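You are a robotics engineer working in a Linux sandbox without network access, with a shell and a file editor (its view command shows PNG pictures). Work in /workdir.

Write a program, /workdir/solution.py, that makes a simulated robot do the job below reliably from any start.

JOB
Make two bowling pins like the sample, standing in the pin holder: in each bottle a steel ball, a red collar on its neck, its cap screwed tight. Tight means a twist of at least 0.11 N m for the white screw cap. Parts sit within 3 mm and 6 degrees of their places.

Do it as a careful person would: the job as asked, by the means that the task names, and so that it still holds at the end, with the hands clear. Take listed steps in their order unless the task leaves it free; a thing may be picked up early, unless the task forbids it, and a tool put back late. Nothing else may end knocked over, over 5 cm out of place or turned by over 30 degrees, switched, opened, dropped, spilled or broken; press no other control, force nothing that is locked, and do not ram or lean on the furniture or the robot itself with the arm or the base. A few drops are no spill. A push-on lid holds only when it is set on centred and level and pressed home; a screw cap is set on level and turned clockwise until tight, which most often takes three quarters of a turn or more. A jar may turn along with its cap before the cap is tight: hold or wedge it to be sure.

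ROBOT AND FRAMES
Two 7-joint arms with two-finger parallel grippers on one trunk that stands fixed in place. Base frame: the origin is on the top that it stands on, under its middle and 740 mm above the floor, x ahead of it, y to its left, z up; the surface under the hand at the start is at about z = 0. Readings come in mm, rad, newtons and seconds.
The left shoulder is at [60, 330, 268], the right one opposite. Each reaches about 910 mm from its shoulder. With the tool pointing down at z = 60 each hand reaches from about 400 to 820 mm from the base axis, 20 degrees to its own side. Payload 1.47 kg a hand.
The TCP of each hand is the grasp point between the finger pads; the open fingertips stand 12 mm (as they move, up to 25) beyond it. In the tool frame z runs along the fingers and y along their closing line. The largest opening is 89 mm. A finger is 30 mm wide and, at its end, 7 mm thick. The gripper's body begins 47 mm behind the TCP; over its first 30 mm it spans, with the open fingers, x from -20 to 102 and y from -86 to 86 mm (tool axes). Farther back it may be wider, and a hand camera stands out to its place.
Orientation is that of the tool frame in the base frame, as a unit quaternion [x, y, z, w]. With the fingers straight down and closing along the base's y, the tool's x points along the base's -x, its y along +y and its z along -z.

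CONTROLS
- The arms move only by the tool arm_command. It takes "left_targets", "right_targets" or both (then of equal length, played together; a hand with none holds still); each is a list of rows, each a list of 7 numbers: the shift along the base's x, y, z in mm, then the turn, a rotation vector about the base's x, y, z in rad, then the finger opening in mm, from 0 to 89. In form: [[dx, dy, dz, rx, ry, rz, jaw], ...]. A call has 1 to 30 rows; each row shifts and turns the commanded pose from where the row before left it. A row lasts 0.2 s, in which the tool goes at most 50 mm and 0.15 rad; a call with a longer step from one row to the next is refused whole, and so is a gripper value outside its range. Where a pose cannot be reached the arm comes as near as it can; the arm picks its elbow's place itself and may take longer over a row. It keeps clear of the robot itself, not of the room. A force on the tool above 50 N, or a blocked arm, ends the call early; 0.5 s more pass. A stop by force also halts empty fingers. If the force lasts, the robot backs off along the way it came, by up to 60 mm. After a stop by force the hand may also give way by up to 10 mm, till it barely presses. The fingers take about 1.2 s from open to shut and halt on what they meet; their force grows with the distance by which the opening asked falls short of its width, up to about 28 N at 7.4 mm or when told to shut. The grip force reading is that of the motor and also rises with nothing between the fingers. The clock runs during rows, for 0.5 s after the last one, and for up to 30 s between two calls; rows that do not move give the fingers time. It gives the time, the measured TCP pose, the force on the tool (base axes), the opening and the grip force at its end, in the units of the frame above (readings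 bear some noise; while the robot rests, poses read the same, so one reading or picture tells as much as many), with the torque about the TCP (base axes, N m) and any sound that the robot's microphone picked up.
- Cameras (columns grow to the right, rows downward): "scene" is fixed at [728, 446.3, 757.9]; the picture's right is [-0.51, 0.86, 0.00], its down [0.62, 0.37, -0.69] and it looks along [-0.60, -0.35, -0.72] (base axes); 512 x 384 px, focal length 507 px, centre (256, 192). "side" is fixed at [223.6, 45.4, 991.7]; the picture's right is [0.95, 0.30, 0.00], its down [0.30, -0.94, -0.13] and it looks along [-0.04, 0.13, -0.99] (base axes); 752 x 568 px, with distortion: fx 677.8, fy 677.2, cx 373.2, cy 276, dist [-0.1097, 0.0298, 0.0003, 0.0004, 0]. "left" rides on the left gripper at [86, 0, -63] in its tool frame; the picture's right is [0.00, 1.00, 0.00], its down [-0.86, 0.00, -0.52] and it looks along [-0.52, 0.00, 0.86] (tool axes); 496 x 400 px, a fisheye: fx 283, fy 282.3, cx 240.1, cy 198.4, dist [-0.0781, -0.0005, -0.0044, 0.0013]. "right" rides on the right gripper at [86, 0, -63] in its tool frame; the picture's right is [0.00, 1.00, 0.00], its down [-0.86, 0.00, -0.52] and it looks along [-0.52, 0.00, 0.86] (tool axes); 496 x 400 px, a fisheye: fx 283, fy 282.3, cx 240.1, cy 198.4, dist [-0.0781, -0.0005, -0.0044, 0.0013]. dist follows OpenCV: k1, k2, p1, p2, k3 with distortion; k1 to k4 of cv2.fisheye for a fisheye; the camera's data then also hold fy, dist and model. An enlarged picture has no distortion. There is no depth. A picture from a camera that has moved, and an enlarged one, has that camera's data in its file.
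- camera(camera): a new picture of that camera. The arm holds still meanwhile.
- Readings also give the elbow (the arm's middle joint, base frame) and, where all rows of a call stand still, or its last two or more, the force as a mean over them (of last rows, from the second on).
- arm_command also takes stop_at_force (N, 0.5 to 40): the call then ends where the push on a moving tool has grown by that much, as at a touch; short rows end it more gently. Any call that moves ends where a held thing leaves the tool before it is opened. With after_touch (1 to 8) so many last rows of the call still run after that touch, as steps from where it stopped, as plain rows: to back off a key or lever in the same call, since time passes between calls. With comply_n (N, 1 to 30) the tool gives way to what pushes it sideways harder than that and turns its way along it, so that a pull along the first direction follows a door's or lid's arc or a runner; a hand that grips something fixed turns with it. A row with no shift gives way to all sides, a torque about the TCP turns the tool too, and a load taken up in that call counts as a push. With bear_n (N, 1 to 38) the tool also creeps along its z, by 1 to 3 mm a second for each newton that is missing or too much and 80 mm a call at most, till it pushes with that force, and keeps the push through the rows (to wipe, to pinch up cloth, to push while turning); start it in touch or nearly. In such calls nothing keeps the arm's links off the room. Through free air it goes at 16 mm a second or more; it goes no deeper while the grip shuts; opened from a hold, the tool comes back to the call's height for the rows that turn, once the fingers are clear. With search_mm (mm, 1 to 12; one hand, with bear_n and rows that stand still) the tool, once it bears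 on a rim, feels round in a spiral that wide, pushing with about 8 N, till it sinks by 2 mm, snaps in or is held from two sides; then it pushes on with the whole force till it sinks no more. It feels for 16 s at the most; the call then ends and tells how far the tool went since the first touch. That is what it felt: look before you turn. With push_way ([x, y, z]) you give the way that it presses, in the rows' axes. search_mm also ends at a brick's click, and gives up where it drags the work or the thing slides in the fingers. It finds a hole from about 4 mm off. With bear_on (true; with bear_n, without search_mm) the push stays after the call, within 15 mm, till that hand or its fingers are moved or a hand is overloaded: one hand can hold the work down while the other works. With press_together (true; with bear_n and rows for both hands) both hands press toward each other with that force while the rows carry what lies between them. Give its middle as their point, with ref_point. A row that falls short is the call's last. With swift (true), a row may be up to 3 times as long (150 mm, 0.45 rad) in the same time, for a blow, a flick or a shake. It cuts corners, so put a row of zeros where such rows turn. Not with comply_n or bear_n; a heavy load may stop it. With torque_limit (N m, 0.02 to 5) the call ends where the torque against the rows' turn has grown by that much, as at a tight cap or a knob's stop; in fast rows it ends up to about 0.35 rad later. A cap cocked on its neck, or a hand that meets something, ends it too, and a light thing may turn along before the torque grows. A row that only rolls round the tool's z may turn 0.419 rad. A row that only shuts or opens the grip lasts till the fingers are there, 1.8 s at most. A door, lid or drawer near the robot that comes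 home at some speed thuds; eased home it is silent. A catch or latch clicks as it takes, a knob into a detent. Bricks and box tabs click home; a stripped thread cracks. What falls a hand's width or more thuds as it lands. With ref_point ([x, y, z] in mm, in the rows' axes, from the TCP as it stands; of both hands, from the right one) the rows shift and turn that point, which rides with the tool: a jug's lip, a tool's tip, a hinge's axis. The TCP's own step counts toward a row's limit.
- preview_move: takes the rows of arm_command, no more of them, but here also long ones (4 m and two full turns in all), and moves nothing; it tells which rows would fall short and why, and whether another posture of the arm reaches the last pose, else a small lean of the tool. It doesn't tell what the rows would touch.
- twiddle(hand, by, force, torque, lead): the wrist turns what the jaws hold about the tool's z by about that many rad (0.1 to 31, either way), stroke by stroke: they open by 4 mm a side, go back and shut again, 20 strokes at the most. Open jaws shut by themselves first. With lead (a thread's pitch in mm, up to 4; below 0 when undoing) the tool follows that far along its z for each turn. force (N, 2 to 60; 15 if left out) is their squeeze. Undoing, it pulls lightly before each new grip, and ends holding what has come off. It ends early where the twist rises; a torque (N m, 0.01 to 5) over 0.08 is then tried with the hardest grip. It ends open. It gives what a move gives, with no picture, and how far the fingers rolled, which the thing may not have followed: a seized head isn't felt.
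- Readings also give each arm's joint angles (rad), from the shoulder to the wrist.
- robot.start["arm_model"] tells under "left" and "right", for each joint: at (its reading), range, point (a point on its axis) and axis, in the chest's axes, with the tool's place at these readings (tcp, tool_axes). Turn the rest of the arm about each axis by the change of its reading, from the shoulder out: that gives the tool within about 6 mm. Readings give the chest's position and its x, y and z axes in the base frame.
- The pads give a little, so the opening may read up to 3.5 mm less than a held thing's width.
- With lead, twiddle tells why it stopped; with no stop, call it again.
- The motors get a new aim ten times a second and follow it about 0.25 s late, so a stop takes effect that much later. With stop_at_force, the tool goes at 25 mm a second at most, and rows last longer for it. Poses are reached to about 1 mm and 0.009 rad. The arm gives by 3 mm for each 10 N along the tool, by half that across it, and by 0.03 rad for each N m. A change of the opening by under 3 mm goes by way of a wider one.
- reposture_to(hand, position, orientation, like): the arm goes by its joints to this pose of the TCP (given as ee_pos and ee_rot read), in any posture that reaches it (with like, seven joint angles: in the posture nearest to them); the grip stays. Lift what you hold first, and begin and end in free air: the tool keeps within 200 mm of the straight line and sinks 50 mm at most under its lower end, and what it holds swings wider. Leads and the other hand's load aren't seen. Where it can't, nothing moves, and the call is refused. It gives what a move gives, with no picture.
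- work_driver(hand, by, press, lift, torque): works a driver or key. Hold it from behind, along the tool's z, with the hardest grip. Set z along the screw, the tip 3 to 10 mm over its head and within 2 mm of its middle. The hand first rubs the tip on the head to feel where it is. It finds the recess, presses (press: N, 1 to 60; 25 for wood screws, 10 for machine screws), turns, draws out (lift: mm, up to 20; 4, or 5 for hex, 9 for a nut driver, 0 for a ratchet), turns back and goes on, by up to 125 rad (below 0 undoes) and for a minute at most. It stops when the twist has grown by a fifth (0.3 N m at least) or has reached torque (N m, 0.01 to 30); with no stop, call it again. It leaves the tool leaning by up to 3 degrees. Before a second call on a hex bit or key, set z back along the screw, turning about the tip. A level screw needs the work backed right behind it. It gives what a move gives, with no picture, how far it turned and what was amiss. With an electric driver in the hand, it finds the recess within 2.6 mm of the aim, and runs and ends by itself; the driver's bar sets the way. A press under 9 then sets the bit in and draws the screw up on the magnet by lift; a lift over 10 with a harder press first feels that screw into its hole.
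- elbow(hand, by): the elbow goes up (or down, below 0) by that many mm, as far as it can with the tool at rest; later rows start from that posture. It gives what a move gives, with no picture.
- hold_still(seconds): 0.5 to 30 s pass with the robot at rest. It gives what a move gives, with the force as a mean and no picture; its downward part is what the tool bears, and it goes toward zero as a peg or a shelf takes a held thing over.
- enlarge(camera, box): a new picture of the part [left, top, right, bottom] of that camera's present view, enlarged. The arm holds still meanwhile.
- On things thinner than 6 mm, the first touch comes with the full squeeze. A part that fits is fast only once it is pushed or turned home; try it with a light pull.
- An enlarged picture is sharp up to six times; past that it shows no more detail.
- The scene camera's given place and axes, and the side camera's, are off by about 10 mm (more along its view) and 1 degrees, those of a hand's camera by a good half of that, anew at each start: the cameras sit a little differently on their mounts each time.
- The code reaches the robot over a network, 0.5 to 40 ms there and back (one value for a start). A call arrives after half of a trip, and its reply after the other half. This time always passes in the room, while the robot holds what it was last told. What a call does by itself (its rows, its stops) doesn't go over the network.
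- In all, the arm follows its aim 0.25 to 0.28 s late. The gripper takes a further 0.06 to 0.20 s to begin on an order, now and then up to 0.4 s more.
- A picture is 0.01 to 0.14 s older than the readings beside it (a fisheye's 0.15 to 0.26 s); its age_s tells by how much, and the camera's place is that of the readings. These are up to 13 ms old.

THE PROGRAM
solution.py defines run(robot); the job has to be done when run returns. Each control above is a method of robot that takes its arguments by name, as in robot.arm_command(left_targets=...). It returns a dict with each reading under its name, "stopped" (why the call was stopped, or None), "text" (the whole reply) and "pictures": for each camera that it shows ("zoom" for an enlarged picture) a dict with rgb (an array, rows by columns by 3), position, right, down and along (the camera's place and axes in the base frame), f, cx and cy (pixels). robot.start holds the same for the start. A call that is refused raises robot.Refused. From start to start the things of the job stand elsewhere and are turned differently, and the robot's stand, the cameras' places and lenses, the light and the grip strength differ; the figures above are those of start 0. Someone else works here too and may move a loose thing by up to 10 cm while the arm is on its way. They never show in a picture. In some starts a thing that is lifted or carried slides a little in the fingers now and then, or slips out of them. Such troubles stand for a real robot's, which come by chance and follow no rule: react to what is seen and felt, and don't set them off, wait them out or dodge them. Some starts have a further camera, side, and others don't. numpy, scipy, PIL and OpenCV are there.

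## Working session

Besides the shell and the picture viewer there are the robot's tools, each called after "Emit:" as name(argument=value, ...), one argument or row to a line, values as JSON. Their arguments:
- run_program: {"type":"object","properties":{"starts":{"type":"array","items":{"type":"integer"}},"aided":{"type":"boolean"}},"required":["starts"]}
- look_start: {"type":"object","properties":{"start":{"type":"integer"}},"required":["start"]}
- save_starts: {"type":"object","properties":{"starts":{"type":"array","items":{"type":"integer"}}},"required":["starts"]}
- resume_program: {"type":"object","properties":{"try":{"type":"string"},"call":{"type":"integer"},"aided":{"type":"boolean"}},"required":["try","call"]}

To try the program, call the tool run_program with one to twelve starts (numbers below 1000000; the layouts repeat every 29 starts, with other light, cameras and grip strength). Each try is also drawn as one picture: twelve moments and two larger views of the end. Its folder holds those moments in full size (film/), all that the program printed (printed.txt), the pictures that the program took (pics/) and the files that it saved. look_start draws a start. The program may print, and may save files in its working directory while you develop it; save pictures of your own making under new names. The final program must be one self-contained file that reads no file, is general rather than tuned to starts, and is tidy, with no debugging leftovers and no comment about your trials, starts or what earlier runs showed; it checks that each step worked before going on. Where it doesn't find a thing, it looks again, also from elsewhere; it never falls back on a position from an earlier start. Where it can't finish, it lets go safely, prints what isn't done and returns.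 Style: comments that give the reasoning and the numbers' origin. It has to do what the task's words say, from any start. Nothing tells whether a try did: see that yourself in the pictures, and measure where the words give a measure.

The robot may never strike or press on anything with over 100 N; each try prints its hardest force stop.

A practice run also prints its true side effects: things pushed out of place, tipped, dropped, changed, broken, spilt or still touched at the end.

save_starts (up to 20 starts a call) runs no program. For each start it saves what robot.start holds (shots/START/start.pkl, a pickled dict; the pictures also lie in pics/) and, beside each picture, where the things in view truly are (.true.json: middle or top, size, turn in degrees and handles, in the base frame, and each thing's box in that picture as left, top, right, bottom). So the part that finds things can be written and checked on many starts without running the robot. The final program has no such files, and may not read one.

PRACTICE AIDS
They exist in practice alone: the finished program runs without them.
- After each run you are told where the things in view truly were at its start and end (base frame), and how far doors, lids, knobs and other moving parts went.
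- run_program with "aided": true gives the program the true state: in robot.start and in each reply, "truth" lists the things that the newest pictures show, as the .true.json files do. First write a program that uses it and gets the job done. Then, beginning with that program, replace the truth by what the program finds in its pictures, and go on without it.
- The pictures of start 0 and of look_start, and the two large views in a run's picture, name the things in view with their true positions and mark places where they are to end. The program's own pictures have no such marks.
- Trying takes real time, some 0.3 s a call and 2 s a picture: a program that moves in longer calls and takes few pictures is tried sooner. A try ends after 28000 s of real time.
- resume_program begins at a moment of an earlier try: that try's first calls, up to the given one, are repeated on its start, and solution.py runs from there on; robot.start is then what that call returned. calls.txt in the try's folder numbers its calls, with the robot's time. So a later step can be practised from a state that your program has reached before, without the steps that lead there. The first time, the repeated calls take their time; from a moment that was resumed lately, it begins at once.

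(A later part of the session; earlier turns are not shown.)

```bash
cd /workdir && cat src/g_job.py
```

```text
# ---------------------------------------------------------------- the job

# Where each hand looks from: the TCP's place, its yaw and its lean (degrees). Together they show
# all the table within reach from several sides, also round the robot's foot and the post.
SURVEY = {
    'right': [((230, -20, 290), 0, 0), ((290, 40, 300), 80, -15), ((330, 120, 280), 180, 10),
              ((250, 150, 290), -90, -15), ((430, 20, 290), 180, -15)],
    'left': [((320, 250, 290), 0, -15), ((310, 380, 290), 60, 0), ((340, 470, 280), 180, 10),
             ((260, 520, 290), -90, -15), ((430, 270, 290), 180, -15)]}
LOOK_GAP = 32.0  # a held part is aimed from this far above its place, so that the camera sees both
TOUCH, BEARING = 6.0, 4.0  # N: well above the force readings' noise of 0.5 N, and moves nothing much
# N m. The task asks for 0.11; the mean of three readings scatters by 0.01, and weak pads slip at about 0.2.
TIGHT = 0.15
HOOKED = ('collar', 'cap')
NEARBY = np.vstack([np.zeros(3), circle(5, 0, count=6), circle(10, 0, count=10)])  # a fit finds its way from 3 mm off
ATTEMPTS = 14


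class Job:
    def __init__(self, robot):
        self.table = Table()
        self.rig = Rig(robot, self.table)
        self.failed = []  # the tool poses of grips that did not get their part up

    def survey(self, vary):
        """Look the table over with both hand cameras. A later round varies the views' places and turns."""
        rig, views = self.rig, []
        self.table.known = False
        for hand, stations in SURVEY.items():
            rig.park(OTHER[hand])
            space = rig.space(hand, rig.width(hand), rig.held[hand])
            found = [best_posture(space, [(place + vary * np.array([25.0, 40, 0]), tool_down(*np.radians([yaw + 25 * vary, lean])))])
                     for place, yaw, lean in stations]
            goals = [q[0] for _, q in filter(None, found)]
            while goals:
                rig.travel(hand, goals.pop(int(np.argmin([abs(q - rig.joints(hand)).max() for q in goals]))))
                views.append(rig.look(hand))
        self.table.update(views)

    def take(self, hand, grip, posture, part):
        """Go to a loose part, measure it from close by, and lift it. Gives False where the
        robot will not make that grip."""
        rig = self.rig
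        rig.park(OTHER[hand])
        rig.grip(hand, grip.opening)
        rig.travel(hand, posture)
        # A ball mirrors the table along its rim, so less of its outline shows.
        if self.table.measure([rig.look(hand)], part, (6, 4, 3, 2)) < (0.25 if part.kind == 'ball' else 0.45):
            raise Setback(f'the {part.kind} is no longer where it was seen')
        if part.kind == 'ball':
            guess = Part('ball', part.pos)
            part.pos = (best_fit(rig.look(hand, part.solids()[0]), [guess], freedom([3, 3, 0], [0, 0, 0])) or part).pos
        pos, axes = grip.on(part)
        self.failed.append((pos, axes))
        if not rig.reaches(hand, pos - axes[:, 2]):
            return False
        rig.move(hand, pos - (50 if part.kind != 'bottle' else 70) * axes[:, 2], axes)
        if not rig.feel(hand, pos - 2 * axes[:, 2], axes, TOUCH):
            raise Setback(f'the fingers met something on their way to the {part.kind}')
        rig.align(hand, pos, 0.9)
        held = grip.holding(part.kind)
        held.pos += (pos - rig.pose(hand)[0]) @ axes * [1, 0, 1]
        self.clasp(hand, part.kind)
        rig.held[hand] = held
        self.table.loose.remove(part)
        rig.feel(hand, pos + LIFT * UP, None, 15)
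        rig.move(hand, pos - APPROACH * axes[:, 2])
        self.failed.pop()
        return True

    def clasp(self, hand, kind):
        """Shut the fingers on a part; its width tells that they have it. The pads give by up to 3.5 mm."""
        self.rig.grip(hand, 0)
        if not -4.5 < self.rig.width(hand) - 2 * RADIUS[kind] < 2:
            raise Setback(f'the {hand} hand did not get hold of the {kind}')

    def let_go(self, hand, bearing=False):
        """Open and draw back. A falling ball can kick the light bottle out of its hole, so there
        the fingers open only just enough, and keep bearing on the bottle's rim."""
        rig = self.rig
        rig.held[hand] = None
        if bearing:
            rig.open_bearing(hand, rig.width(hand) + 3.6, BEARING)
        else:
            rig.grip(hand, rig.width(hand) + RELEASE)
        pos, axes = rig.pose(hand)
        rig.move(hand, pos - 35 * axes[:, 2] + 4 * UP, step=12)
        rig.move(hand, withdrawn(pos, axes))

    def plan_aside(self, hand, held, without=()):
        """The cost and posture for standing a held part on a free spot, and that seat."""
        for spot in self.table.free_spots():
            seat = spot + HALF_HEIGHT[held.kind] * UP
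            plan = plan_setting(self.rig, hand, held, seat + 2 * UP, 60, without)
            if plan:
                return *plan, seat
        return None

    def set_aside(self, hand):
        rig, held = self.rig, self.rig.held[hand]
        plan = self.plan_aside(hand, held)
        if plan is None:
            raise Setback(f'there is no room to put the {held.kind} down')
        rig.park(OTHER[hand])
        rig.travel(hand, plan[1])
        pos = rig.pose(hand)[0] + plan[2] - rig.load(hand).pos
        rig.feel(hand, pos + 6 * UP, None, TOUCH)
        rig.press(hand, BEARING, pos[2] - 15)
        self.table.loose.append(Part(held.kind, np.r_[rig.load(hand).pos[:2], plan[2][2]]))
        self.let_go(hand)

    def first_plan(self, parts, onward):
        """The first of the parts that a hand can take and set down again, and how."""
        for part in parts:
            plan = plan_taking(self.rig, part, lambda hand, held: onward(hand, held, [part]), self.failed)
            if plan:
                return *plan, part
        return None

    def fetch(self, kind, pin):
        """Take up a part of that kind, with a hand that can bring it to the pin. Where no grip
        allows that, the part or one of its neighbours is first moved to a free spot."""
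        table, unmoved = self.table, list(self.table.loose)
        for _ in range(8):
            parts = sorted((part for part in table.loose if part.kind == kind), key=lambda part: -pin.side * table.side(part))
            if not parts:
                raise Setback(f'no {kind} was found')
            plan = self.first_plan(parts, lambda hand, held, without: self.plan_fitting(hand, held, pin, without))
            if plan:
                if self.take(*plan):
                    return plan[0]
                continue
            gaps = {other: min(flat_gap(other.pos, part.pos) for part in parts) for other in unmoved}
            plan = self.first_plan(sorted((other for other in unmoved if gaps[other] < 110), key=gaps.get), self.plan_aside)
            if plan is None:
                break
            if self.take(*plan):
                unmoved.remove(plan[3])
                self.set_aside(plan[0])
        raise Setback(f'no hand can get at the {kind}')

    def plan_fitting(self, hand, held, pin, without=()):
        hover = MEETS[held.kind] + LOOK_GAP - HOME[held.kind]
        return plan_setting(self.rig, hand, held, pin.part(held.kind).pos, hover, [pin, *without], held.kind in HOOKED)

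    def locate(self, view, pin, covers=()):
        """Measure where a pin, or its empty hole, stands; parts that may hide it are given. Gives the
        height at which it shows: the cameras' places are only known to about 2 mm along their view."""
        table = self.table
        old = table.holder if pin.done == 0 else pin.part('bottle')
        behind = [*covers, *(part for other in table.pins for part in other.parts() if other is not pin or part.kind != 'bottle')]
        behind += [table.holder] * (pin.done > 0)
        new = best_fit(view, [type(old)(old.kind, old.pos + shift, old.axes, behind) for shift in NEARBY],
                       freedom([4, 4, 3], [0, 0, 0.02]))
        if new is None:
            raise Setback(f'the {old.kind} is no longer where it was seen')
        if pin.done == 0:
            table.slabs[1] = Slab(new.kind, new.pos * [1, 1, 0], new.axes)
        pin.place = table.hole(pin) if pin.done == 0 else new.pos * [1, 1, 0]
        return new.pos[2]

    def aim(self, hand, pin):
        """Measure the held part and its place in one picture, so that the camera's errors cancel.
        The pads centre a part between them; along them it may have slid or tipped."""
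        rig = self.rig
        part, (pos, axes) = rig.load(hand), rig.pose(hand)
        level = MEETS[part.kind] - HALF_HEIGHT[part.kind]
        view = rig.look(hand, np.vstack(part.solids() + [circle(26, z, pin.place) for z in (level, max(level - 35, 24))]))
        seen = best_fit(view, [Part(part.kind, part.pos + axes @ slide, part.axes) for slide in NEARBY[:, [0, 2, 1]]],
                        freedom([3, 0.5, 3], [0, 0.1 * (part.kind != 'ball'), 0], axes))
        if seen:
            rig.held[hand] = Part(part.kind, (seen.pos - pos) @ axes, axes.T @ seen.axes)
        self.locate(view, pin, [rig.load(hand)])

    def hook(self, hand, pin, axes):
        """A collar or cap fits its neck to under a millimetre, finer than the arm moves. So it is
        tipped, its low edge dipped beside the neck and drawn against it, and only then set level.
        The bottle gives by that millimetre or two, and so centres itself in the bore."""
        rig, held, aslant = self.rig, self.rig.held[hand], tipped(axes)
        low = unit(aslant @ held.axis * [1, 1, 0])
        edge = held.pos + BORE * low @ axes - HALF_HEIGHT[held.kind] * held.axis
        rim = pin.place + (HOME['bottle'] + HALF_HEIGHT['bottle']) * UP + NECK_RADIUS * low
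        rig.move(hand, rim + 3.5 * low + 7 * UP - aslant @ edge, aslant, step=15)
        rig.align(hand, rim + 3.5 * low + 3 * UP - aslant @ edge, 0.7)
        for out, depth, turned in ((3.5, 3, aslant), (-1.2, 3, aslant), (-1.2, 3.5, axes), (BORE - NECK_RADIUS, 6, axes)):
            rig.feel(hand, rim + out * low - depth * UP - turned @ edge, turned, TOUCH)

    def fit_in(self, hand, pin):
        """Lower the held part to its place. The height at which it bears tells whether it went home."""
        rig = self.rig
        kind, plan = rig.held[hand].kind, self.plan_fitting(hand, rig.held[hand], pin)
        if plan is None:
            raise Setback(f'the {hand} hand cannot bring the {kind} to its place')
        rig.travel(hand, plan[1])
        above = rig.pose(hand)
        for _ in range(5):
            self.aim(hand, pin)
            held, axes = rig.held[hand], rig.pose(hand)[1]
            axes = upright(held, np.arctan2(-axes[0, 1], axes[1, 1]))
            origin = pin.place - axes @ held.pos
            if kind in HOOKED:
                self.hook(hand, pin, axes)
            else:
                rig.move(hand, origin + (MEETS[kind] + 9) * UP, axes, step=15)
                rig.align(hand, origin + (MEETS[kind] + 5) * UP, 0.7)
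            rig.press(hand, BEARING, origin[2] + HOME[kind] + 0.7)
            if rig.load(hand).pos[2] < HOME[kind] + 3:
                return self.let_go(hand, kind == 'ball')
            rig.feel(hand, np.r_[rig.pose(hand)[0][:2], above[0][2]], None, 15)
            rig.move(hand, *above)
        raise Setback(f'the {kind} would not go into its place')

    def inspect(self, view, pin, kind):
        """Find what was put on a pin; gives that part as it sits, or None."""
        behind = {'bottle': [self.table.holder], 'collar': pin.parts(), 'cap': []}[kind]
        heights = [HOME[kind]] + [TIGHT_CAP_HEIGHT] * (kind == 'cap') + [*np.linspace(HOME[kind], MEETS[kind], 4)[1:]]
        return best_fit(view, [Part(kind, pin.place + height * UP, behind=behind) for height in heights],
                        freedom([1, 1, 4], [0.05, 0.05, 0]))

    def holds_ball(self, pin):
        """Look straight down the bottle's neck. The floor is evenly dull, its light varying by
        a third; a ball shines more than twice as brightly as the shadow round it."""
        hand, posture = plan_looking(self.rig, pin.place, -0.4, 265)
        self.rig.park(OTHER[hand])
        self.rig.travel(hand, posture)
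        view = self.rig.look(hand, circle(14, 124, pin.place))
        self.locate(view, pin)
        inside = np.vstack([circle(radius, 124, pin.place) for radius in np.arange(1, 7.6, 0.25)])
        dark, bright = np.percentile(view.sample(view.shade('light'), inside), [4, 85])
        return bright > 1.7 * dark

    def is_home(self, pin, kind, hand=None):
        """Check a step by sight. A part that sits askew counts as a loose one, to be taken up again."""
        if kind == 'ball':
            return self.holds_ball(pin)
        if hand is None:
            hand, posture = plan_looking(self.rig, pin.place, 0, 265)
            self.rig.park(OTHER[hand])
            self.rig.travel(hand, posture)
        part = self.inspect(self.rig.look(hand, pin.outline(20 if kind == 'bottle' else 85)), pin, kind)
        if part and part.pos[2] < HOME[kind] + 6.5:  # one that has missed its place is 11 mm higher or more
            return flat_gap(part.pos, pin.place) < 5
        self.table.loose += [part] if part else []
        return False

    def twist(self, hand, pin):
        """The torque with which a hand turns a cap clockwise: the mean of what both wrists feel about the pin's axis."""
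        felt = {h: self.rig.last[h + '_ft_torque'][2] + np.cross(self.rig.pose(h)[0] - pin.place, self.rig.last[h + '_force'])[2] / 1000
                for h in HANDS}
        return (felt[hand] - felt[OTHER[hand]]) / 2

    def turn(self, hand, pin, angle, step, **options):
        """Turn the tool clockwise about the pin's axis; gives the angle that it really turned by."""
        rig = self.rig
        (pos, axes), count = rig.pose(hand), int(np.ceil(angle / step))
        rig.rows(hand, [[0, 0, 0, 0, 0, -angle / count]] * count + [np.zeros(6)],
                 ref_point=[*map(float, (pin.place - pos)[:2]), 0.0], **options)
        return -Rotation.from_matrix(rig.pose(hand)[1] @ axes.T).as_rotvec()[2]

    def screw(self, plan, pin):
        """Turn the cap clockwise, stroke by stroke, till it is tight."""
        rig, hand, (last, first), turned = self.rig, plan.hand, plan.yaws, 0.0
        if not rig.feel(hand, *cap_grip(pin.part('cap').pos, (first + last) / 2, plan.lean), TOUCH):
            raise Setback('the fingers met something on their way to the cap')
        while turned < 14:  # the thread takes a turn and a half, and draws the cap down 3.3 mm a turn
            pos, axes = cap_grip(pin.place + max(TIGHT_CAP_HEIGHT, HOME['cap'] - turned / 2) * UP, first, plan.lean)
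            rig.grip(hand, CAP_OPENING)
            rig.move(hand, pos, axes)
            rig.align(hand, pos, 0.9)
            self.clasp(hand, 'cap')
            left, twists = first - last, []
            while left > 0.3:
                made = self.turn(hand, pin, left - 0.2, 0.14, torque_limit=0.1, bear_n=BEARING, push_way=[0, 0, -1])
                # A stop by torque lets the wrists spring back. So the cap is then turned on in
                # small plain steps, after which the twist stands and can be read.
                seated = bool(rig.last['stopped'])
                while seated and made < left:
                    made += max(0.03, self.turn(hand, pin, 0.045, 0.03))
                    twists.append(self.twist(hand, pin))
                    if sum(twists[-3:]) > 3 * TIGHT:
                        return
                    seated = twists[-1] > 0.05
                left, turned = left - max(made, 0.2), turned + max(made, 0.2)
        raise Setback('the cap did not get tight')

    def tighten(self, pin):
        """One hand holds the bottle from the side while the other screws its cap down."""
        rig, plan = self.rig, plan_screwing(self.rig, pin)
        if plan is None:
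            raise Setback('the hands cannot both get at the pin')
        hand, other, (pos, axes), planned = plan.hand, OTHER[plan.hand], plan.hold, pin.place
        rig.park(hand)
        rig.grip(other, HOLD_OPENING)
        rig.travel(other, plan.beside)
        self.locate(rig.look(other, pin.outline(60)), pin)
        pos = pos + pin.place - planned
        rig.move(other, pos - 50 * axes[:, 2], axes)
        if not rig.feel(other, pos, axes, TOUCH):
            raise Setback('the fingers met something on their way to the bottle')
        rig.align(other, pos, 0.5)
        self.clasp(other, 'bottle')
        rig.grip(hand, CAP_OPENING)
        rig.travel(hand, plan.above)
        cap = self.inspect(rig.look(hand, pin.outline(85)), pin, 'cap')
        if cap is None:
            raise Setback('the cap is no longer on the bottle')
        pin.place = cap.pos * [1, 1, 0]
        self.screw(plan, pin)
        rig.grip(hand, CAP_OPENING)
        top, top_axes = cap_grip(pin.part('cap').pos, np.mean(plan.yaws), plan.lean)
        rig.move(hand, top, top_axes)
        rig.move(hand, top - 65 * top_axes[:, 2], step=15)
        rig.park(hand)
        rig.grip(other, HOLD_OPENING)
        rig.move(other, pos - 50 * axes[:, 2], step=15)
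        rig.move(other, withdrawn(pos, axes))
        # A cocked cap gets tight too, but stays up. Its height is taken against the bottle's, from the side.
        view = rig.look(other, pin.outline(60))
        error, cap = self.locate(view, pin) - HOME['bottle'], self.inspect(view, pin, 'cap')
        if cap is None or cap.pos[2] - error > (TIGHT_CAP_HEIGHT + HOME['cap']) / 2:
            raise Setback('the cap is not screwed right down')

    def advance(self, pin):
        """Do a pin's next step."""
        if pin.done == len(STEPS):
            self.tighten(pin)
        else:
            kind = STEPS[pin.done]
            # A part that is missing after a setback may have ended in its place all the same.
            if not (pin.setbacks and self.table.lacks(kind) and self.is_home(pin, kind)):
                hand = self.fetch(kind, pin)
                self.fit_in(hand, pin)
                if not self.is_home(pin, kind, hand):
                    raise Setback(f'the {kind} does not sit in its place')
        pin.done, pin.setbacks = pin.done + 1, 0

    def back_off(self):
        """Get both hands away from the table: an empty one opens and backs out, a loaded one lifts."""
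        rig = self.rig
        for hand in sorted(HANDS, key=lambda hand: -rig.pose(hand)[0][2]):
            pos, axes = rig.pose(hand)
            if pos[2] < 170 and rig.held[hand]:
                rig.feel(hand, pos + 50 * UP, None, 15)
            elif pos[2] < 170:
                if rig.jaw[hand] == 0:
                    rig.grip(hand, min(OPEN, rig.width(hand) + RELEASE))
                rig.feel(hand, pos - 60 * axes[:, 2], None, 15)
            rig.park(hand)

    def empty_hands(self):
        for hand in HANDS:
            if self.rig.held[hand]:
                self.set_aside(hand)

    def finish(self):
        self.back_off()
        self.empty_hands()
        self.back_off()

    def unfinished(self):
        return [pin for pin in self.table.pins if pin.done <= len(STEPS)]

    def work(self, attempt):
        """Survey the table and do all that is left, both pins step by step."""
        if attempt:
            self.back_off()
        self.survey((attempt + 1) % 3 - 1)
        self.empty_hands()
        while pins := [pin for pin in self.unfinished() if pin.setbacks < 4]:
            pin = min(pins, key=lambda pin: pin.done)
            try:
                self.advance(pin)
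            except Setback:
                pin.setbacks += 1
                raise


def persist(robot, action, times):
    """Call action(attempt) till it goes through."""
    for attempt in range(times):
        try:
            return action(attempt)
        except (Setback, robot.Refused) as setback:
            print('Setback:', setback)


def run(robot):
    job = Job(robot)
    persist(robot, job.work, ATTEMPTS)
    persist(robot, lambda attempt: job.finish(), 4)
    for pin in job.unfinished():
        left = [f'put the {kind} in' for kind in STEPS[pin.done:]] + ['tighten the cap']
        print('Not done for one pin:', ', '.join(left))
    if not job.unfinished():
        print('Both pins are made.')
```

```bash
cd /workdir && cat src/d_find.py
```

```text
# ---------------------------------------------------------------- the things

# All sizes were measured from calibrated pictures. Flat things: half sizes and top height.
SLABS = {'board': ((250.25, 100.15), 6.0), 'holder': ((80, 35), 24.0), 'strip': ((70, 20), 18.0)}
HOLE_OFFSET, HOLE_RADIUS, HOLE_FLOOR = 43.0, 20.7, 12.0
SAMPLE_BLOCK_TOP = 30.0
# The parts as convex pieces turned from profiles: (radius, height above the part's middle).
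PROFILES = {
    'bottle': [[(15.5, -56), (19, -54), (20, -49), (20, 8), (19.5, 12), (18.6, 18), (17.1, 24), (15.7, 28)], [(11.4, 28), (11.9, 44), (11.9, 53), (11.4, 56)]],
    'cap': [[(15.7, -9.5), (15.9, -7.7), (15.75, 8.4), (14.7, 9.5)]],
    'collar': [[(18.5, -5), (18.5, 5)]],
    'ball': [[(7.9 * np.cos(a), 7.9 * np.sin(a)) for a in np.linspace(-1.45, 1.45, 15)]]}
SOLIDS = {kind: [np.vstack([circle(*knot) for knot in piece]) for piece in pieces] for kind, pieces in PROFILES.items()}
RADIUS = {'bottle': 20.0, 'cap': 15.5, 'collar': 18.5, 'ball': 8.0}
HALF_HEIGHT = {'bottle': 56.0, 'cap': 9.5, 'collar': 5.0, 'ball': 8.0}
MOUTH_RADIUS, NECK_RADIUS, BORE = 9.7, 11.9, 12.7  # the bore is that of a collar
STEPS = ('bottle', 'ball', 'collar', 'cap')  # in the order in which they go in; then the cap is tightened
# Heights of a part's middle in the holder: where it first meets its place, and where it is home.
# The ball is let go in the mouth, with the fingertips on its rim.
# A cap rests on the thread, and sinks as it is screwed on.
MEETS = {'bottle': 80.0, 'ball': 132.0, 'collar': 129.0, 'cap': 133.5}
HOME = {'bottle': 68.0, 'ball': 131.0, 'collar': 101.0, 'cap': 122.0}
TIGHT_CAP_HEIGHT = 118.0
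# The same parts as spheres, for keeping a carried one clear of things.
SPHERES = {'bottle': chain((0, 0, -37, 20), (0, 0, 10, 20), (0, 0, 44, 12)), 'ball': np.array([[0, 0, 0, 8.0]]),
           'cap': np.c_[circle(6, 0, count=6), [9] * 6], 'collar': np.c_[circle(13, 0, count=8), [4.8] * 8]}


class Thing:
    """A thing's kind and pose. Slabs have their origin on the table, parts in their middle.
    `behind` lists parts that may hide it in a picture."""

    def __init__(self, kind, pos, axes=np.eye(3), behind=()):
        self.kind, self.pos, self.axes, self.behind = kind, np.array(pos, float), axes, behind

    def world(self, points):
        return np.asarray(points, float) @ self.axes.T + self.pos


class Slab(Thing):
    def outlines(self, view):
        half, top = SLABS[self.kind]
        if self.kind == 'board':
            return [silhouette(view, self.solids()[0], 8, 'light', -1)]
        holes = (-HOLE_OFFSET, HOLE_OFFSET) if self.kind == 'holder' else ()
        return [polygon(self.world(rectangle(half, top)), 4, 'light')] + [
            polygon(self.world(circle(HOLE_RADIUS, top, (x, 0))), 3, 'light', -1) for x in holes]

    def solids(self):
        half, top = SLABS[self.kind]
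        return [self.world(np.vstack([rectangle(half, 0), rectangle(half, top)]))]

    def covers(self, points, margin=0.0):
        return (abs(((points - self.pos) @ self.axes)[..., :2]) < np.add(SLABS[self.kind][0], margin)).all(-1)

    def blocks(self):
        half, top = SLABS[self.kind]
        return [block(self.pos, top, half=half, yaw=np.arctan2(self.axes[1, 0], self.axes[0, 0]))]


class Part(Thing):
    @property
    def axis(self):
        return self.axes[:, 2]

    @property
    def tilt(self):
        return float(np.arccos(np.clip(self.axis[2], -1, 1)))

    def solids(self):
        return [self.world(solid) for solid in SOLIDS[self.kind]]

    def holds(self, point, margin=6.0):
        local = (point - self.pos) @ self.axes
        return np.hypot(*local[:2]) < RADIUS[self.kind] + margin and abs(local[2]) < HALF_HEIGHT[self.kind] + margin

    def blocks(self):
        tops = [solid[:, 2].max() for solid in self.solids()]
        if self.tilt > 0.8:
            return [block(self.pos, max(tops), half=(HALF_HEIGHT[self.kind], RADIUS[self.kind]),
                          yaw=np.arctan2(self.axis[1], self.axis[0]))]
        return [block(self.pos, top, max(knot[0] for knot in piece)) for top, piece in zip(tops, PROFILES[self.kind])]

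    def outlines(self, view):
        """From afar only the silhouette's hue tells; an enlarged picture shows every edge."""
        sharp = view.fisheye is None
        shade = 'colour' if sharp else {'collar': 'redness', 'ball': 'steel'}.get(self.kind, 'whiteness')
        spacing = 0.8 if sharp else max(1.2, np.linalg.norm(self.pos - view.pos) / 100)
        solids, half = self.solids(), HALF_HEIGHT[self.kind]
        facing = unit(view.pos - self.world([0, 0, half])) @ self.axis
        found = [silhouette(view, solid, spacing, shade) for solid in solids]
        if self.kind == 'bottle':
            found = [edge.only(overlap(view, edge.points, other) < -1) for edge, other in zip(found, solids[::-1])]
            if facing > (0.15 if sharp else 0.5):
                found.append(polygon(self.world(circle(MOUTH_RADIUS, half)), spacing, 'light', -1))
        if self.kind == 'cap' and not sharp:  # its side may take on the wood's hue, but its top stays bright
            found.append(polygon(self.world(circle(RADIUS['cap'], half)), spacing, 'light'))
        if self.kind == 'collar':  # one sees through it where both ends of the bore are open
            ends = [self.world(circle(BORE, side * half)) for side in (1, -1)]
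            for end, other in zip(ends, ends[::-1]):
                edge = polygon(end, spacing, shade, -1)
                found.append(edge.only(overlap(view, edge.points, other) > 0))
        return found


# ---------------------------------------------------------------- finding them

def plane(xs, ys):
    return np.stack(np.meshgrid(xs, ys, [0.0], indexing='ij'), -1)[:, :, 0]


CELL = 2.5
GRID = plane(np.arange(-60, 600, CELL), np.arange(-320, 800, CELL))  # the table within reach


def top_views(views, shades, height):
    """Maps of the table at a height: each shade's mean over the views that see the spot,
    and the number of those views."""
    points = (GRID + np.multiply.outer(height, UP)).astype(np.float32)
    total = 0
    for view in views:
        values = view.sample(np.dstack([view.reach()] + [view.shade(name) for name in shades]), points)
        seen = values[..., :1] > np.linalg.norm(points - view.pos.astype(np.float32), axis=-1, keepdims=True)
        values[..., 0] = 1
        total = total + values * seen
    return np.moveaxis(total[..., 1:] / np.maximum(total[..., :1], 1), 2, 0), total[..., 0]


def disc(outer, inner=-1.0):
    span = np.arange(-int(outer / CELL), int(outer / CELL) + 1) * CELL
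    distance = np.hypot(*np.meshgrid(span, span))
    return ((distance <= outer) & (distance > inner)).astype(np.uint8)


def mean_over(image, shape):
    return cv2.filter2D(image, -1, shape.astype(np.float32) / shape.sum(), borderType=cv2.BORDER_REPLICATE)


def spot(image, inner, outer):
    """By how much a disc stands out from a ring around it."""
    return mean_over(image, disc(inner)) - mean_over(image, disc(outer + 5, outer))


def peaks(score, least, apart, most=6):
    """Grid indices of the highest separate peaks."""
    score, found = score.copy(), []
    while len(found) < most and score.max() > least:
        found.append(np.unravel_index(score.argmax(), score.shape))
        score[np.linalg.norm(GRID - GRID[found[-1]], axis=-1) < apart] = 0
    return found


def find_slab(kind, light, seen, allowed):
    """The place and turn at which the slab's rim stands out most from the band around it."""
    sign, count = -1 if kind == 'board' else 1, int(np.hypot(*SLABS[kind][0]) / CELL / 2) + 5
    # Clipped to the range from board to wood, so that black or white things count no more.
    light = np.clip(light, *np.percentile(light[seen > 2], [20, 75]))[::2, ::2].astype(np.float32)
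    offsets = plane(*[np.arange(-count, count + 1) * 2 * CELL] * 2)
    found = []
    for yaw in np.radians(np.arange(0, 180, 3)):
        slab = Slab(kind, np.zeros(3), rot_z(yaw))
        inner, edge, outer = (slab.covers(offsets, margin) for margin in (-15, 0, 15))
        score = sign * (mean_over(light, edge & ~inner) - mean_over(light, outer & ~edge))
        score[~allowed[::2, ::2]] = -np.inf
        slab.pos = GRID[::2, ::2].reshape(-1, 3)[score.argmax()]
        found.append((score.max(), slab))
    return max(found, key=lambda pair: pair[0])[1]


def calibrate(views):
    """Find the flat things, and from their known sizes the cameras' true places and colours."""
    (light,), seen = top_views(views, ['log light'], SLABS['board'][1])
    board = find_slab('board', light, seen, seen > 3)
    (light,), seen = top_views(views, ['log light'], SLABS['holder'][1])
    holder = find_slab('holder', light, seen, board.covers(GRID, -20))
    strip = find_slab('strip', light, seen, board.covers(GRID, -20) & ~holder.covers(GRID, 20))
    lenses = list(dict.fromkeys(view.lens for view in views))
    flat = freedom([30, 30, 0], [0, 0, 0.1])
    fit(views, [board], [flat], (16, 12), lenses)
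    if fit(views, [board, holder, strip], [flat] * 3, (8, 5, 3, 2), lenses)[0] < 0.7:
        for lens in lenses:
            lens.fix = np.zeros(6)
        raise Setback('the work board and the holder were not found')
    around = polygon(board.world(rectangle(np.add(SLABS['board'][0], 25), 0)), 6, 'light').points
    for lens in lenses:
        lens.wood = 4 + np.median(np.vstack([view.sample(view.rgb, around)[~view.hidden(around)]
                                             for view in views if view.lens is lens]), 0).astype(np.float32)
    for view in views:
        view.nearest, view.shades = None, {}
    return board, holder, strip


def tilted(azimuth, tilt):
    return rot_z(azimuth) @ rot_y(tilt)


def cloth_domes(cloth):
    """Spheres, sunk half into the table, that cover the clothes; these are up to 80 mm high."""
    left, domes = np.minimum(cv2.distanceTransform(cloth, cv2.DIST_L2, 5) * CELL, 75), []
    while left.max() > 20:
        index = np.unravel_index(left.argmax(), left.shape)
        domes.append([*GRID[index], left[index] + 5])
        left[np.linalg.norm(GRID - GRID[index], axis=-1) < left[index]] = 0
    return np.reshape(domes, (-1, 4))


@dataclass(eq=False)
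class Pin:
    """One hole of the holder: where its axis meets the table, how many steps are done there,
    and how often the next one has failed."""
    side: int
    place: np.ndarray = None
    done: int = 0
    setbacks: int = 0

    def part(self, kind):
        tight = kind == 'cap' and self.done > len(STEPS)
        return Part(kind, self.place + (TIGHT_CAP_HEIGHT if tight else HOME[kind]) * UP)

    def parts(self):
        return [self.part(kind) for kind in STEPS[:self.done] if kind != 'ball']

    def outline(self, low):
        """Points round the pin from that height up, for framing a picture."""
        return np.vstack([circle(24, height, self.place) for height in (low, 142)])


class Table:
    """What is known of the things on the table."""

    def __init__(self):
        self.slabs, self.sample, self.loose, self.domes = [], None, [], np.zeros((0, 4))
        self.pins, self.known = [Pin(-1), Pin(1)], False

    @property
    def holder(self):
        return self.slabs[1]

    def hole(self, pin):
        return self.holder.world([pin.side * HOLE_OFFSET, 0, 0])

    def side(self, part):
        """How far a part lies along the row of the holes."""
        return (part.pos - self.holder.pos) @ self.holder.axes[:, 0]

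    def walls(self):
        """The wall behind the robot, and the one at the table's left end."""
        return -170.0, self.slabs[0].pos[1] + 700 if self.slabs else 810.0

    def blocks(self, without=()):
        if not self.known:  # nothing on the table is higher than the sample
            return [block((300, 200), 150, half=(250, 500))]
        found = [block(self.sample.pos, 146, 20), block(self.sample.pos, SAMPLE_BLOCK_TOP + 2, half=(29, 29))]
        for thing in self.slabs + self.loose + [part for pin in self.pins if pin not in without for part in pin.parts()]:
            found += [] if thing in without else thing.blocks()
        return found

    def free_spots(self):
        """Places on the board with room for a hand, those that both hands reach best first."""
        board = self.slabs[0]
        spots = board.world(plane(np.arange(-210, 211, 30), np.arange(-60, 61, 30)).reshape(-1, 3))
        spots = spots[block_distance(spots, np.array(self.blocks([board]))) > 50] + SLABS['board'][1] * UP
        return sorted(spots, key=lambda spot: flat_gap(spot, (380, 120)))[:4]

    def support(self, points, margin=0.0):
        """The height of what lies under the points."""
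        return np.max([SLABS[slab.kind][1] * slab.covers(points, margin) for slab in self.slabs], axis=0)

    def rest(self, part):
        """Bring a fitted pose in line with gravity. A cap or collar may rest aslant on the
        board's edge, and a ball on a collar."""
        if part.kind == 'ball':
            rims = [other.pos[2] + HALF_HEIGHT['collar'] for other in self.loose
                    if other.kind == 'collar' and 8 < flat_gap(other.pos, part.pos) < RADIUS['collar'] + 2]
            floors = np.array(rims + [self.support(part.pos, margin) for margin in (-2, 2)]) + RADIUS['ball']
            part.pos[2] = floors[0] if rims else floors[np.argmin(abs(floors - part.pos[2]))]
            return
        under = self.support(circle(RADIUS[part.kind], 0, part.pos))
        level = part.tilt < 0.07 or (part.tilt < 0.5 and np.ptp(under) == 0)
        part.axes = np.eye(3) if level else tilted(np.arctan2(part.axis[1], part.axis[0]), part.tilt)
        points = np.vstack(part.solids())
        part.pos[2] -= (points[:, 2] - self.support(points, -3)).min()

    def measure(self, views, part, reaches):
        """Fit a loose part to the pictures; gives the share of its outline that was found.
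        One picture alone does not tell the height or the slant."""
        several, lies = len(views) > 1, part.tilt > 0.8
        slant = 0.2 * (several and part.kind in ('cap', 'collar'))
        height = 5 * (several and part.kind != 'bottle')
        share, count = fit(views, [part], [freedom([8, 8, height], [slant, slant, 0.2 * lies])], reaches)
        if several:
            self.rest(part)
        return share if count > 20 else 0.0

    def update(self, views):
        """Take in a survey. After the first, the holder may have been moved, with or without its pins."""
        if not self.slabs:
            self.slabs = list(calibrate(views))
        else:
            self.holder.behind = [part for pin in self.pins for part in pin.parts()]
            flat = freedom([30, 30, 0], [0, 0, 0.1])
            if fit(views, [self.holder], [flat], (8, 5, 3, 2))[0] < 0.6:
                (light,), seen = top_views(views, ['log light'], SLABS['holder'][1])
                moved = find_slab('holder', light, seen, self.holder.covers(GRID, 100))
                moved.axes = moved.axes @ (HALF_TURN if moved.axes[:, 0] @ self.holder.axes[:, 0] < 0 else np.eye(3))
                if fit(views, [moved], [flat], (8, 5, 3, 2))[0] < 0.4:
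                    raise Setback('the holder was not found')
                self.slabs[1] = moved
        self.find_parts(views)
        self.known = True

    def find_parts(self, views):
        """Find the loose parts, the sample and the clothes. A spot counts as filled where the
        views agree on a part's colour there; the part's outline then has to fit them too."""
        floor = self.support(GRID)
        (low, red, dyed), seen = top_views(views, ['white', 'red', 'dyed'], floor + 8)
        middle, neck = (top_views(views, ['white'], z)[0][0] for z in (floor + 19, 100.0))
        shoulder, collared = top_views(views, ['white', 'red'], 65.0)[0]
        if self.sample is None:  # it stands on a block, and so is the tallest
            tall = mean_over(np.minimum(shoulder, top_views(views, ['white'], 138.0)[0][0]), disc(10)) * (floor > 0)
            place = GRID.reshape(-1, 3)[tall.argmax()]
            self.sample = Part('bottle', place + (SAMPLE_BLOCK_TOP + HALF_HEIGHT['bottle']) * UP)
            fit(views, [self.sample], [freedom([8, 8, 0], [0, 0, 0])], (8, 5, 3))
        for pin in self.pins:
            pin.place = self.hole(pin)
            stands = (shoulder + collared)[np.linalg.norm(GRID - pin.place, axis=-1) < 10].mean() > 0.6
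            pin.done = max(1, pin.done) if stands else 0
        cloth = ndimage.binary_fill_holes(cv2.morphologyEx(np.uint8(dyed > 0.5), cv2.MORPH_CLOSE, disc(5)))
        cloth = cv2.morphologyEx(np.uint8(cloth), cv2.MORPH_OPEN, disc(23))
        self.domes = cloth_domes(cloth)
        # Wide pale areas are the floor beyond the table's edge.
        pale = cv2.morphologyEx(np.uint8((low > 0.4) | (seen < 2)), cv2.MORPH_OPEN, disc(32))
        free = (cloth == 0) & (cv2.dilate(pale, disc(5)) == 0) & (seen >= 2) & (GRID[..., 0] > -10)
        taken = [(self.sample.pos, 32), ((0, 0), 55)] + [(SHOULDER[hand], 70) for hand in HANDS]
        for place, radius in taken + [(pin.place, 26) for pin in self.pins if pin.done]:
            free &= np.linalg.norm(GRID[..., :2] - place[:2], axis=-1) > radius

        offsets, yaws, bars = plane(*[np.arange(-20, 21) * CELL] * 2), np.radians(np.arange(0, 180, 12)), []
        for yaw in yaws:
            along, across, _ = np.moveaxis(abs(offsets @ rot_z(yaw)), 2, 0)
            bars.append(mean_over(middle, (along < 40) & (across < 15))
                        - mean_over(middle, (along < 35) & (abs(across - 29) < 4)))
        bar_yaw = yaws[np.argmax(bars, 0)]
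        upright = np.minimum.reduce([middle, shoulder, neck])
        upright -= np.median(upright, axis=1, keepdims=True)  # the floor, which fills whole rows
        # Largest first, since a piece of a bottle would also pass for a cap or a ball.
        searches = [('bottle', False, spot(upright, 10, 33), 0.35),
                    ('bottle', True, np.max(bars, 0), 0.4),
                    ('cap', False, spot(low, 13, 21), 0.35),
                    ('collar', False, mean_over(red, disc(18, 11)) - mean_over(red, disc(27, 23)), 0.25),
                    ('ball', False, np.maximum(spot(low, 5, 10), spot(middle, 5, 10)), 0.55)]
        self.loose = []
        for kind, lies, score, least in searches:
            for index in peaks(score * free, least, 1.6 * RADIUS[kind]):
                place = GRID[index] + floor[index] * UP
                if kind != 'collar' and any(p.kind != 'collar' and p.holds(place + 10 * UP) for p in self.loose):
                    continue
                if lies:  # the neck, at one end or the other, shifts the middle toward it
                    ways = [tilted(bar_yaw[index] + turn, np.pi / 2) for turn in (0, np.pi)]
                    tried = [Part(kind, place + RADIUS[kind] * UP + 8 * axes[:, 2], axes) for axes in ways]
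                else:  # what a tall part hides in all the views looks like more of it, and shifts its spot
                    shifts = circle(12, 0, count=6) if kind == 'bottle' and score[index] > 0.5 else []
                    tried = [Part(kind, place + shift + HALF_HEIGHT[kind] * UP) for shift in [0, *shifts]]
                shares = [self.measure(views, part, (8, 5, 3, 2) if kind == 'bottle' else (4, 3, 2)) for part in tried]
                # A ball is too small for its outline to tell much, so there the spot decides. Less
                # evidence will do as long as the job still lacks a part of that kind.
                evidence = score[index] - 0.17 if kind == 'ball' else max(shares)
                if evidence > (0.47 if self.lacks(kind) else 0.55):
                    self.loose.append(tried[int(np.argmax(shares))])

    def lacks(self, kind):
        return sum(pin.done <= STEPS.index(kind) for pin in self.pins) > sum(part.kind == kind for part in self.loose)
```

```bash
cd /workdir && cat t38.py; echo ------; cat t39.py; echo -----; cat dryall.sh; ls runs | tail -12; cat devpatch.py
```

```text
from fake import *
t,rig=world(28); t.known=True; t.loose=[]; t.holder.pos+=[float(sys.argv[1]),float(sys.argv[2]),0]
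for pin in t.pins: pin.place=t.hole(pin); pin.done=4
pin=t.pins[1]; cap=pin.part('cap').pos
for hand in HANDS:
  for lean in (0,-0.25,-0.45,0.25):
    space=rig.space(hand,CAP_OPENING,without=[pin]); tops=[]
    for yaw in np.radians(np.arange(0,360,30)):
        pos,axes=cap_grip(cap,yaw,lean); top=best_posture(space,[(pos-65*axes[:,2],axes),(pos,axes)])
        if top: tops.append((int(round(np.degrees(yaw))),round(top[0],1)))
    print('top',hand,lean,tops)
  space=rig.space(hand,HOLD_OPENING,None,[pin])
  for lean,height in ((-1.5,57),(-1.35,57),(-1.35,66),(-1.15,64),(-0.95,64),(1.2,60)):
    out=[]
    for yaw in np.radians(np.arange(0,360,15)):
        axes=tool_down(yaw,lean); pos=np.r_[cap[:2],height]-13*axes[:,2]; g=space.tool_gaps(pos,axes)
        if g>3:
            f=best_posture(space,[(withdrawn(pos,axes),axes),(pos-50*axes[:,2],axes),(pos,axes)])
            out.append('%.0f:%.0f%s'%(np.degrees(yaw),g,'*%.1f'%f[0] if f else ''))
    print('hold',hand,lean,height,' '.join(out))
------
from fake import *
t,rig=world(28); t.known=True; t.loose=[]; t.holder.pos+=[float(sys.argv[1]),float(sys.argv[2]),0]
for pin in t.pins: pin.place=t.hole(pin); pin.done=4
pin=t.pins[1]; cap=pin.part('cap').pos; hand,other='right','left'
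for lean in (0,-0.25,-0.45,0.25,0.45):
    space=rig.space(hand,CAP_OPENING,without=[pin]); tops=[]
    for yaw in np.radians(np.arange(0,360,15)):
        pos,axes=cap_grip(cap,yaw,lean); top=best_posture(space,[(pos-65*axes[:,2],axes),(pos,axes)])
        if top: tops.append((*top,yaw))
        else: 
            n=len(postures(hand,pos-65*axes[:,2],axes))
            if n: print('  yaw %.0f reachable, tool gap %.0f'%(np.degrees(yaw),space.tool_gaps(pos-65*axes[:,2],axes)),space.gaps(postures(hand,pos-65*axes[:,2],axes)).max(0),end=';')
    print()
    for c,top,yaw in sorted(tops,key=lambda x:x[0])[:2]:
        yaws,turning=sweep(hand,cap,yaw,lean,top[1]); print(lean,'yaw',round(yaw,1),yaws[[0,-1]],'free',(space.gaps(turning)>=ROW_ROOM+[0,6,5]).all(1)*1)
        links=np.vstack([rig.spheres(hand,rig.parked(hand))]+[rig.spheres(hand,q)[:len(LINK_OF)] for q in top])
        for hc,hold,pose in plan_holding(rig.space(other,HOLD_OPENING,None,[pin],links),cap)[:8]:
            sp=rig.space(hand,CAP_OPENING,None,[pin],rig.spheres(other,hold[2],40)); g=sp.gaps(turning)
            print('    hold',pose[1][:,2].round(2),hold[2].round(1),''.join('1' if a else 'L' if l<10 else 'T' for a,l in zip((g>=ROW_ROOM+[0,6,5]).all(1),g[:,0])))
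-----
(OMP_NUM_THREADS=1 python3 dry.py ${1:-$(seq 0 2 28)} > /tmp/d0.txt 2>&1 &  OMP_NUM_THREADS=1 python3 dry.py ${2:-$(seq 1 2 28)} > /tmp/d1.txt 2>&1; wait); cat /tmp/d0.txt /tmp/d1.txt | tr '\n' ' ' | sed "s/Both pins are made./ok/g; s/'//g; s/  */ /g; s/{rep: //g; s/, arm: /+/g; s/, pic: [0-9]*}//g" | cut -c1-1200
037_start44
037_start45
037_start46
037_start47
038_start74
038_start77
038_start79
038_start80
038_start81
038_start82
038_start85
038_start86


# ================= development logging
import pickle as _pk, copy as _cp, traceback as _tb, os as _os
np.set_printoptions(precision=1, suppress=True, linewidth=200)
_LOG = open('log.txt', 'w'); _T0 = time.time(); _S = dict(rig=None, n=0, truth=None, calls=0, views={})
def _log(*a):
    print('%4.0f %4.0f #%d' % (time.time() - _T0, _S['rig'].last['t'] if _S['rig'] else 0, _S['calls']), *a, file=_LOG, flush=True)
class _Stop(Exception): pass
_MAX = 650; _Q = []
_run = run
def run(robot):
    try: _run(robot)
    except _Stop: print('stopped by hand')
    _log('END')
_call = Rig.call
def _dcall(self, name, **k):
    _S['rig'] = self; _S['calls'] += 1
    if _os.path.exists('/workdir/STOP') or _os.path.exists('STOP') or _S['calls'] > _MAX: raise _Stop()
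    try:
        r = _call(self, name, **k)
    except self.robot.Refused as e:
        _log('   REFUSED', name, str(e)[:200], np.round(k.get('like', 0), 2), 'from', self.joints(k.get('hand', 'left'))); raise
    except Setback:
        _log('   LOST', self.last['stopped'], self.last['text'][-300:]); raise
    if r.get('truth'): _S['truth'] = r['truth']
    if 'left_ee_pos' in r:
        _Q.append(dict(n=_S['calls'], name=name, args=k, truth=r.get('truth'), **{a: b for a, b in r.items() if a not in ('pictures', 'truth')})); _pk.dump(_Q, open('readings.pkl', 'wb'))
    if name == 'preview_move' and 'short' in r['text']: _log('   PREVIEW', r['text'][:140])
    if name in ('camera', 'enlarge', 'preview_move'): return r
    h = k.get('hand') or ('left' if 'left_targets' in k else 'right')
    extra = [l[:160] for l in r['text'].split('\n') if l and not l.startswith(('left_', 'right_', 'chest', 't:', 'stops so', 'hardest')) and 'joints allow' not in l]
    rows = k.get(h + '_targets', [])
    _log('     ', name[:3], h[0], len(rows), {a: b for a, b in k.items() if a in ('bear_n', 'stop_at_force', 'torque_limit')} or '', r[h + '_ee_pos'], 'F', r.get(h + '_mean force', r[h + '_force']),
         'Tz', r['left_ft_torque'][2], r['right_ft_torque'][2], 'w', r[h + '_gripper_width'], 'q7', r[h + '_joint angles'][6], r['stopped'] or '', extra or '')
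    return r
Rig.call = _dcall
_view = Rig.view
def _dview(self, hand, picture):
    v = _view(self, hand, picture); _S['n'] += 1; v.n = _S['n']; v.truth = _S['truth']; v.hand = hand; v.tool = self.pose(hand)
    _os.makedirs('views', exist_ok=True)
    _pk.dump(dict(pic=picture, hand=hand, robot=v.robot, tool=v.tool, truth=v.truth, fix=v.lens.fix, wood=v.lens.wood, width=self.width(hand)), open('views/%03d.pkl' % v.n, 'wb'))
    return v
Rig.view = _dview
_fit = fit; _FITS = []
def _d(t, top=True): return dict(kind=t.kind, pos=t.pos.copy(), axes=t.axes.copy(), behind=[_d(b, False) for b in t.behind if not b.behind or b.kind == 'holder'] if t.kind != 'holder' or top else [])
def fit(views, things, freedoms, reaches, lenses=()):
    before = [_d(t) for t in things]
    r = _fit(views, things, freedoms, reaches, lenses)
    if len(views) == 1:
        t, v = things[0], views[0]
        T = [x for x in (v.truth or []) if x['name'].split()[-1] == t.kind]
        T = min(T, key=lambda x: np.linalg.norm(t.pos - x['centre'])) if T else None
        import sys as _sys
        who = '<'.join([n for n in (_sys._getframe(1).f_code.co_name, _sys._getframe(2).f_code.co_name, _sys._getframe(3).f_code.co_name) if n != 'best_fit'][:2])
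        _log('   fit', who, 'v%d' % v.n, t.kind, '%.2f/%d' % r, t.pos, 'moved', t.pos - before[0]['pos'], 'tilt %.1f' % np.degrees(np.arccos(min(1, t.axes[2, 2]))), ('true', T['centre'], T['tilt']) if T else '')
        _FITS.append(dict(n=v.n, who=who, before=before[0], after=_d(t), free=freedoms[0], result=r)); _pk.dump(_FITS, open('fits.pkl', 'wb'))
    return r
def _wrap(cls, name):
    f = getattr(cls, name)
    def g(self, *a, **k):
        _log(name, *[x if isinstance(x, (str, int, float)) else (x.kind, x.pos.round().tolist()) if isinstance(x, Thing) else 'pin%d:%d' % (x.side, x.done) if isinstance(x, Pin)
                     else 'lean %.0f open %.0f cost %.1f' % (np.degrees(x.lean), x.opening, x.cost) if isinstance(x, Grip) else (x.hand, x.lean, x.yaws) if isinstance(x, Screwing) else '' for x in a])
        try: r = f(self, *a, **k)
        except Setback as e:
            _log('SETBACK in', name, e); raise
        if name == 'survey':
            _log(' found', [(p.kind[:3], p.pos.round().tolist(), round(np.degrees(p.tilt))) for p in self.table.loose], [p.done for p in self.table.pins], self.table.holder.pos)
        return r
    setattr(cls, name, g)
for _n in ('survey', 'take', 'set_aside', 'fit_in', 'hook', 'is_home', 'tighten', 'screw', 'back_off', 'advance'): _wrap(Job, _n)

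ATTEMPTS = 6
_adv = Job.advance
def _dadv(self, pin):
    if _os.path.exists('/workdir/EMPTY') and pin.done == 1 and pin.side < 0 and not pin.setbacks: self.holds_ball(pin)
    return _adv(self, pin)
Job.advance = _dadv
```

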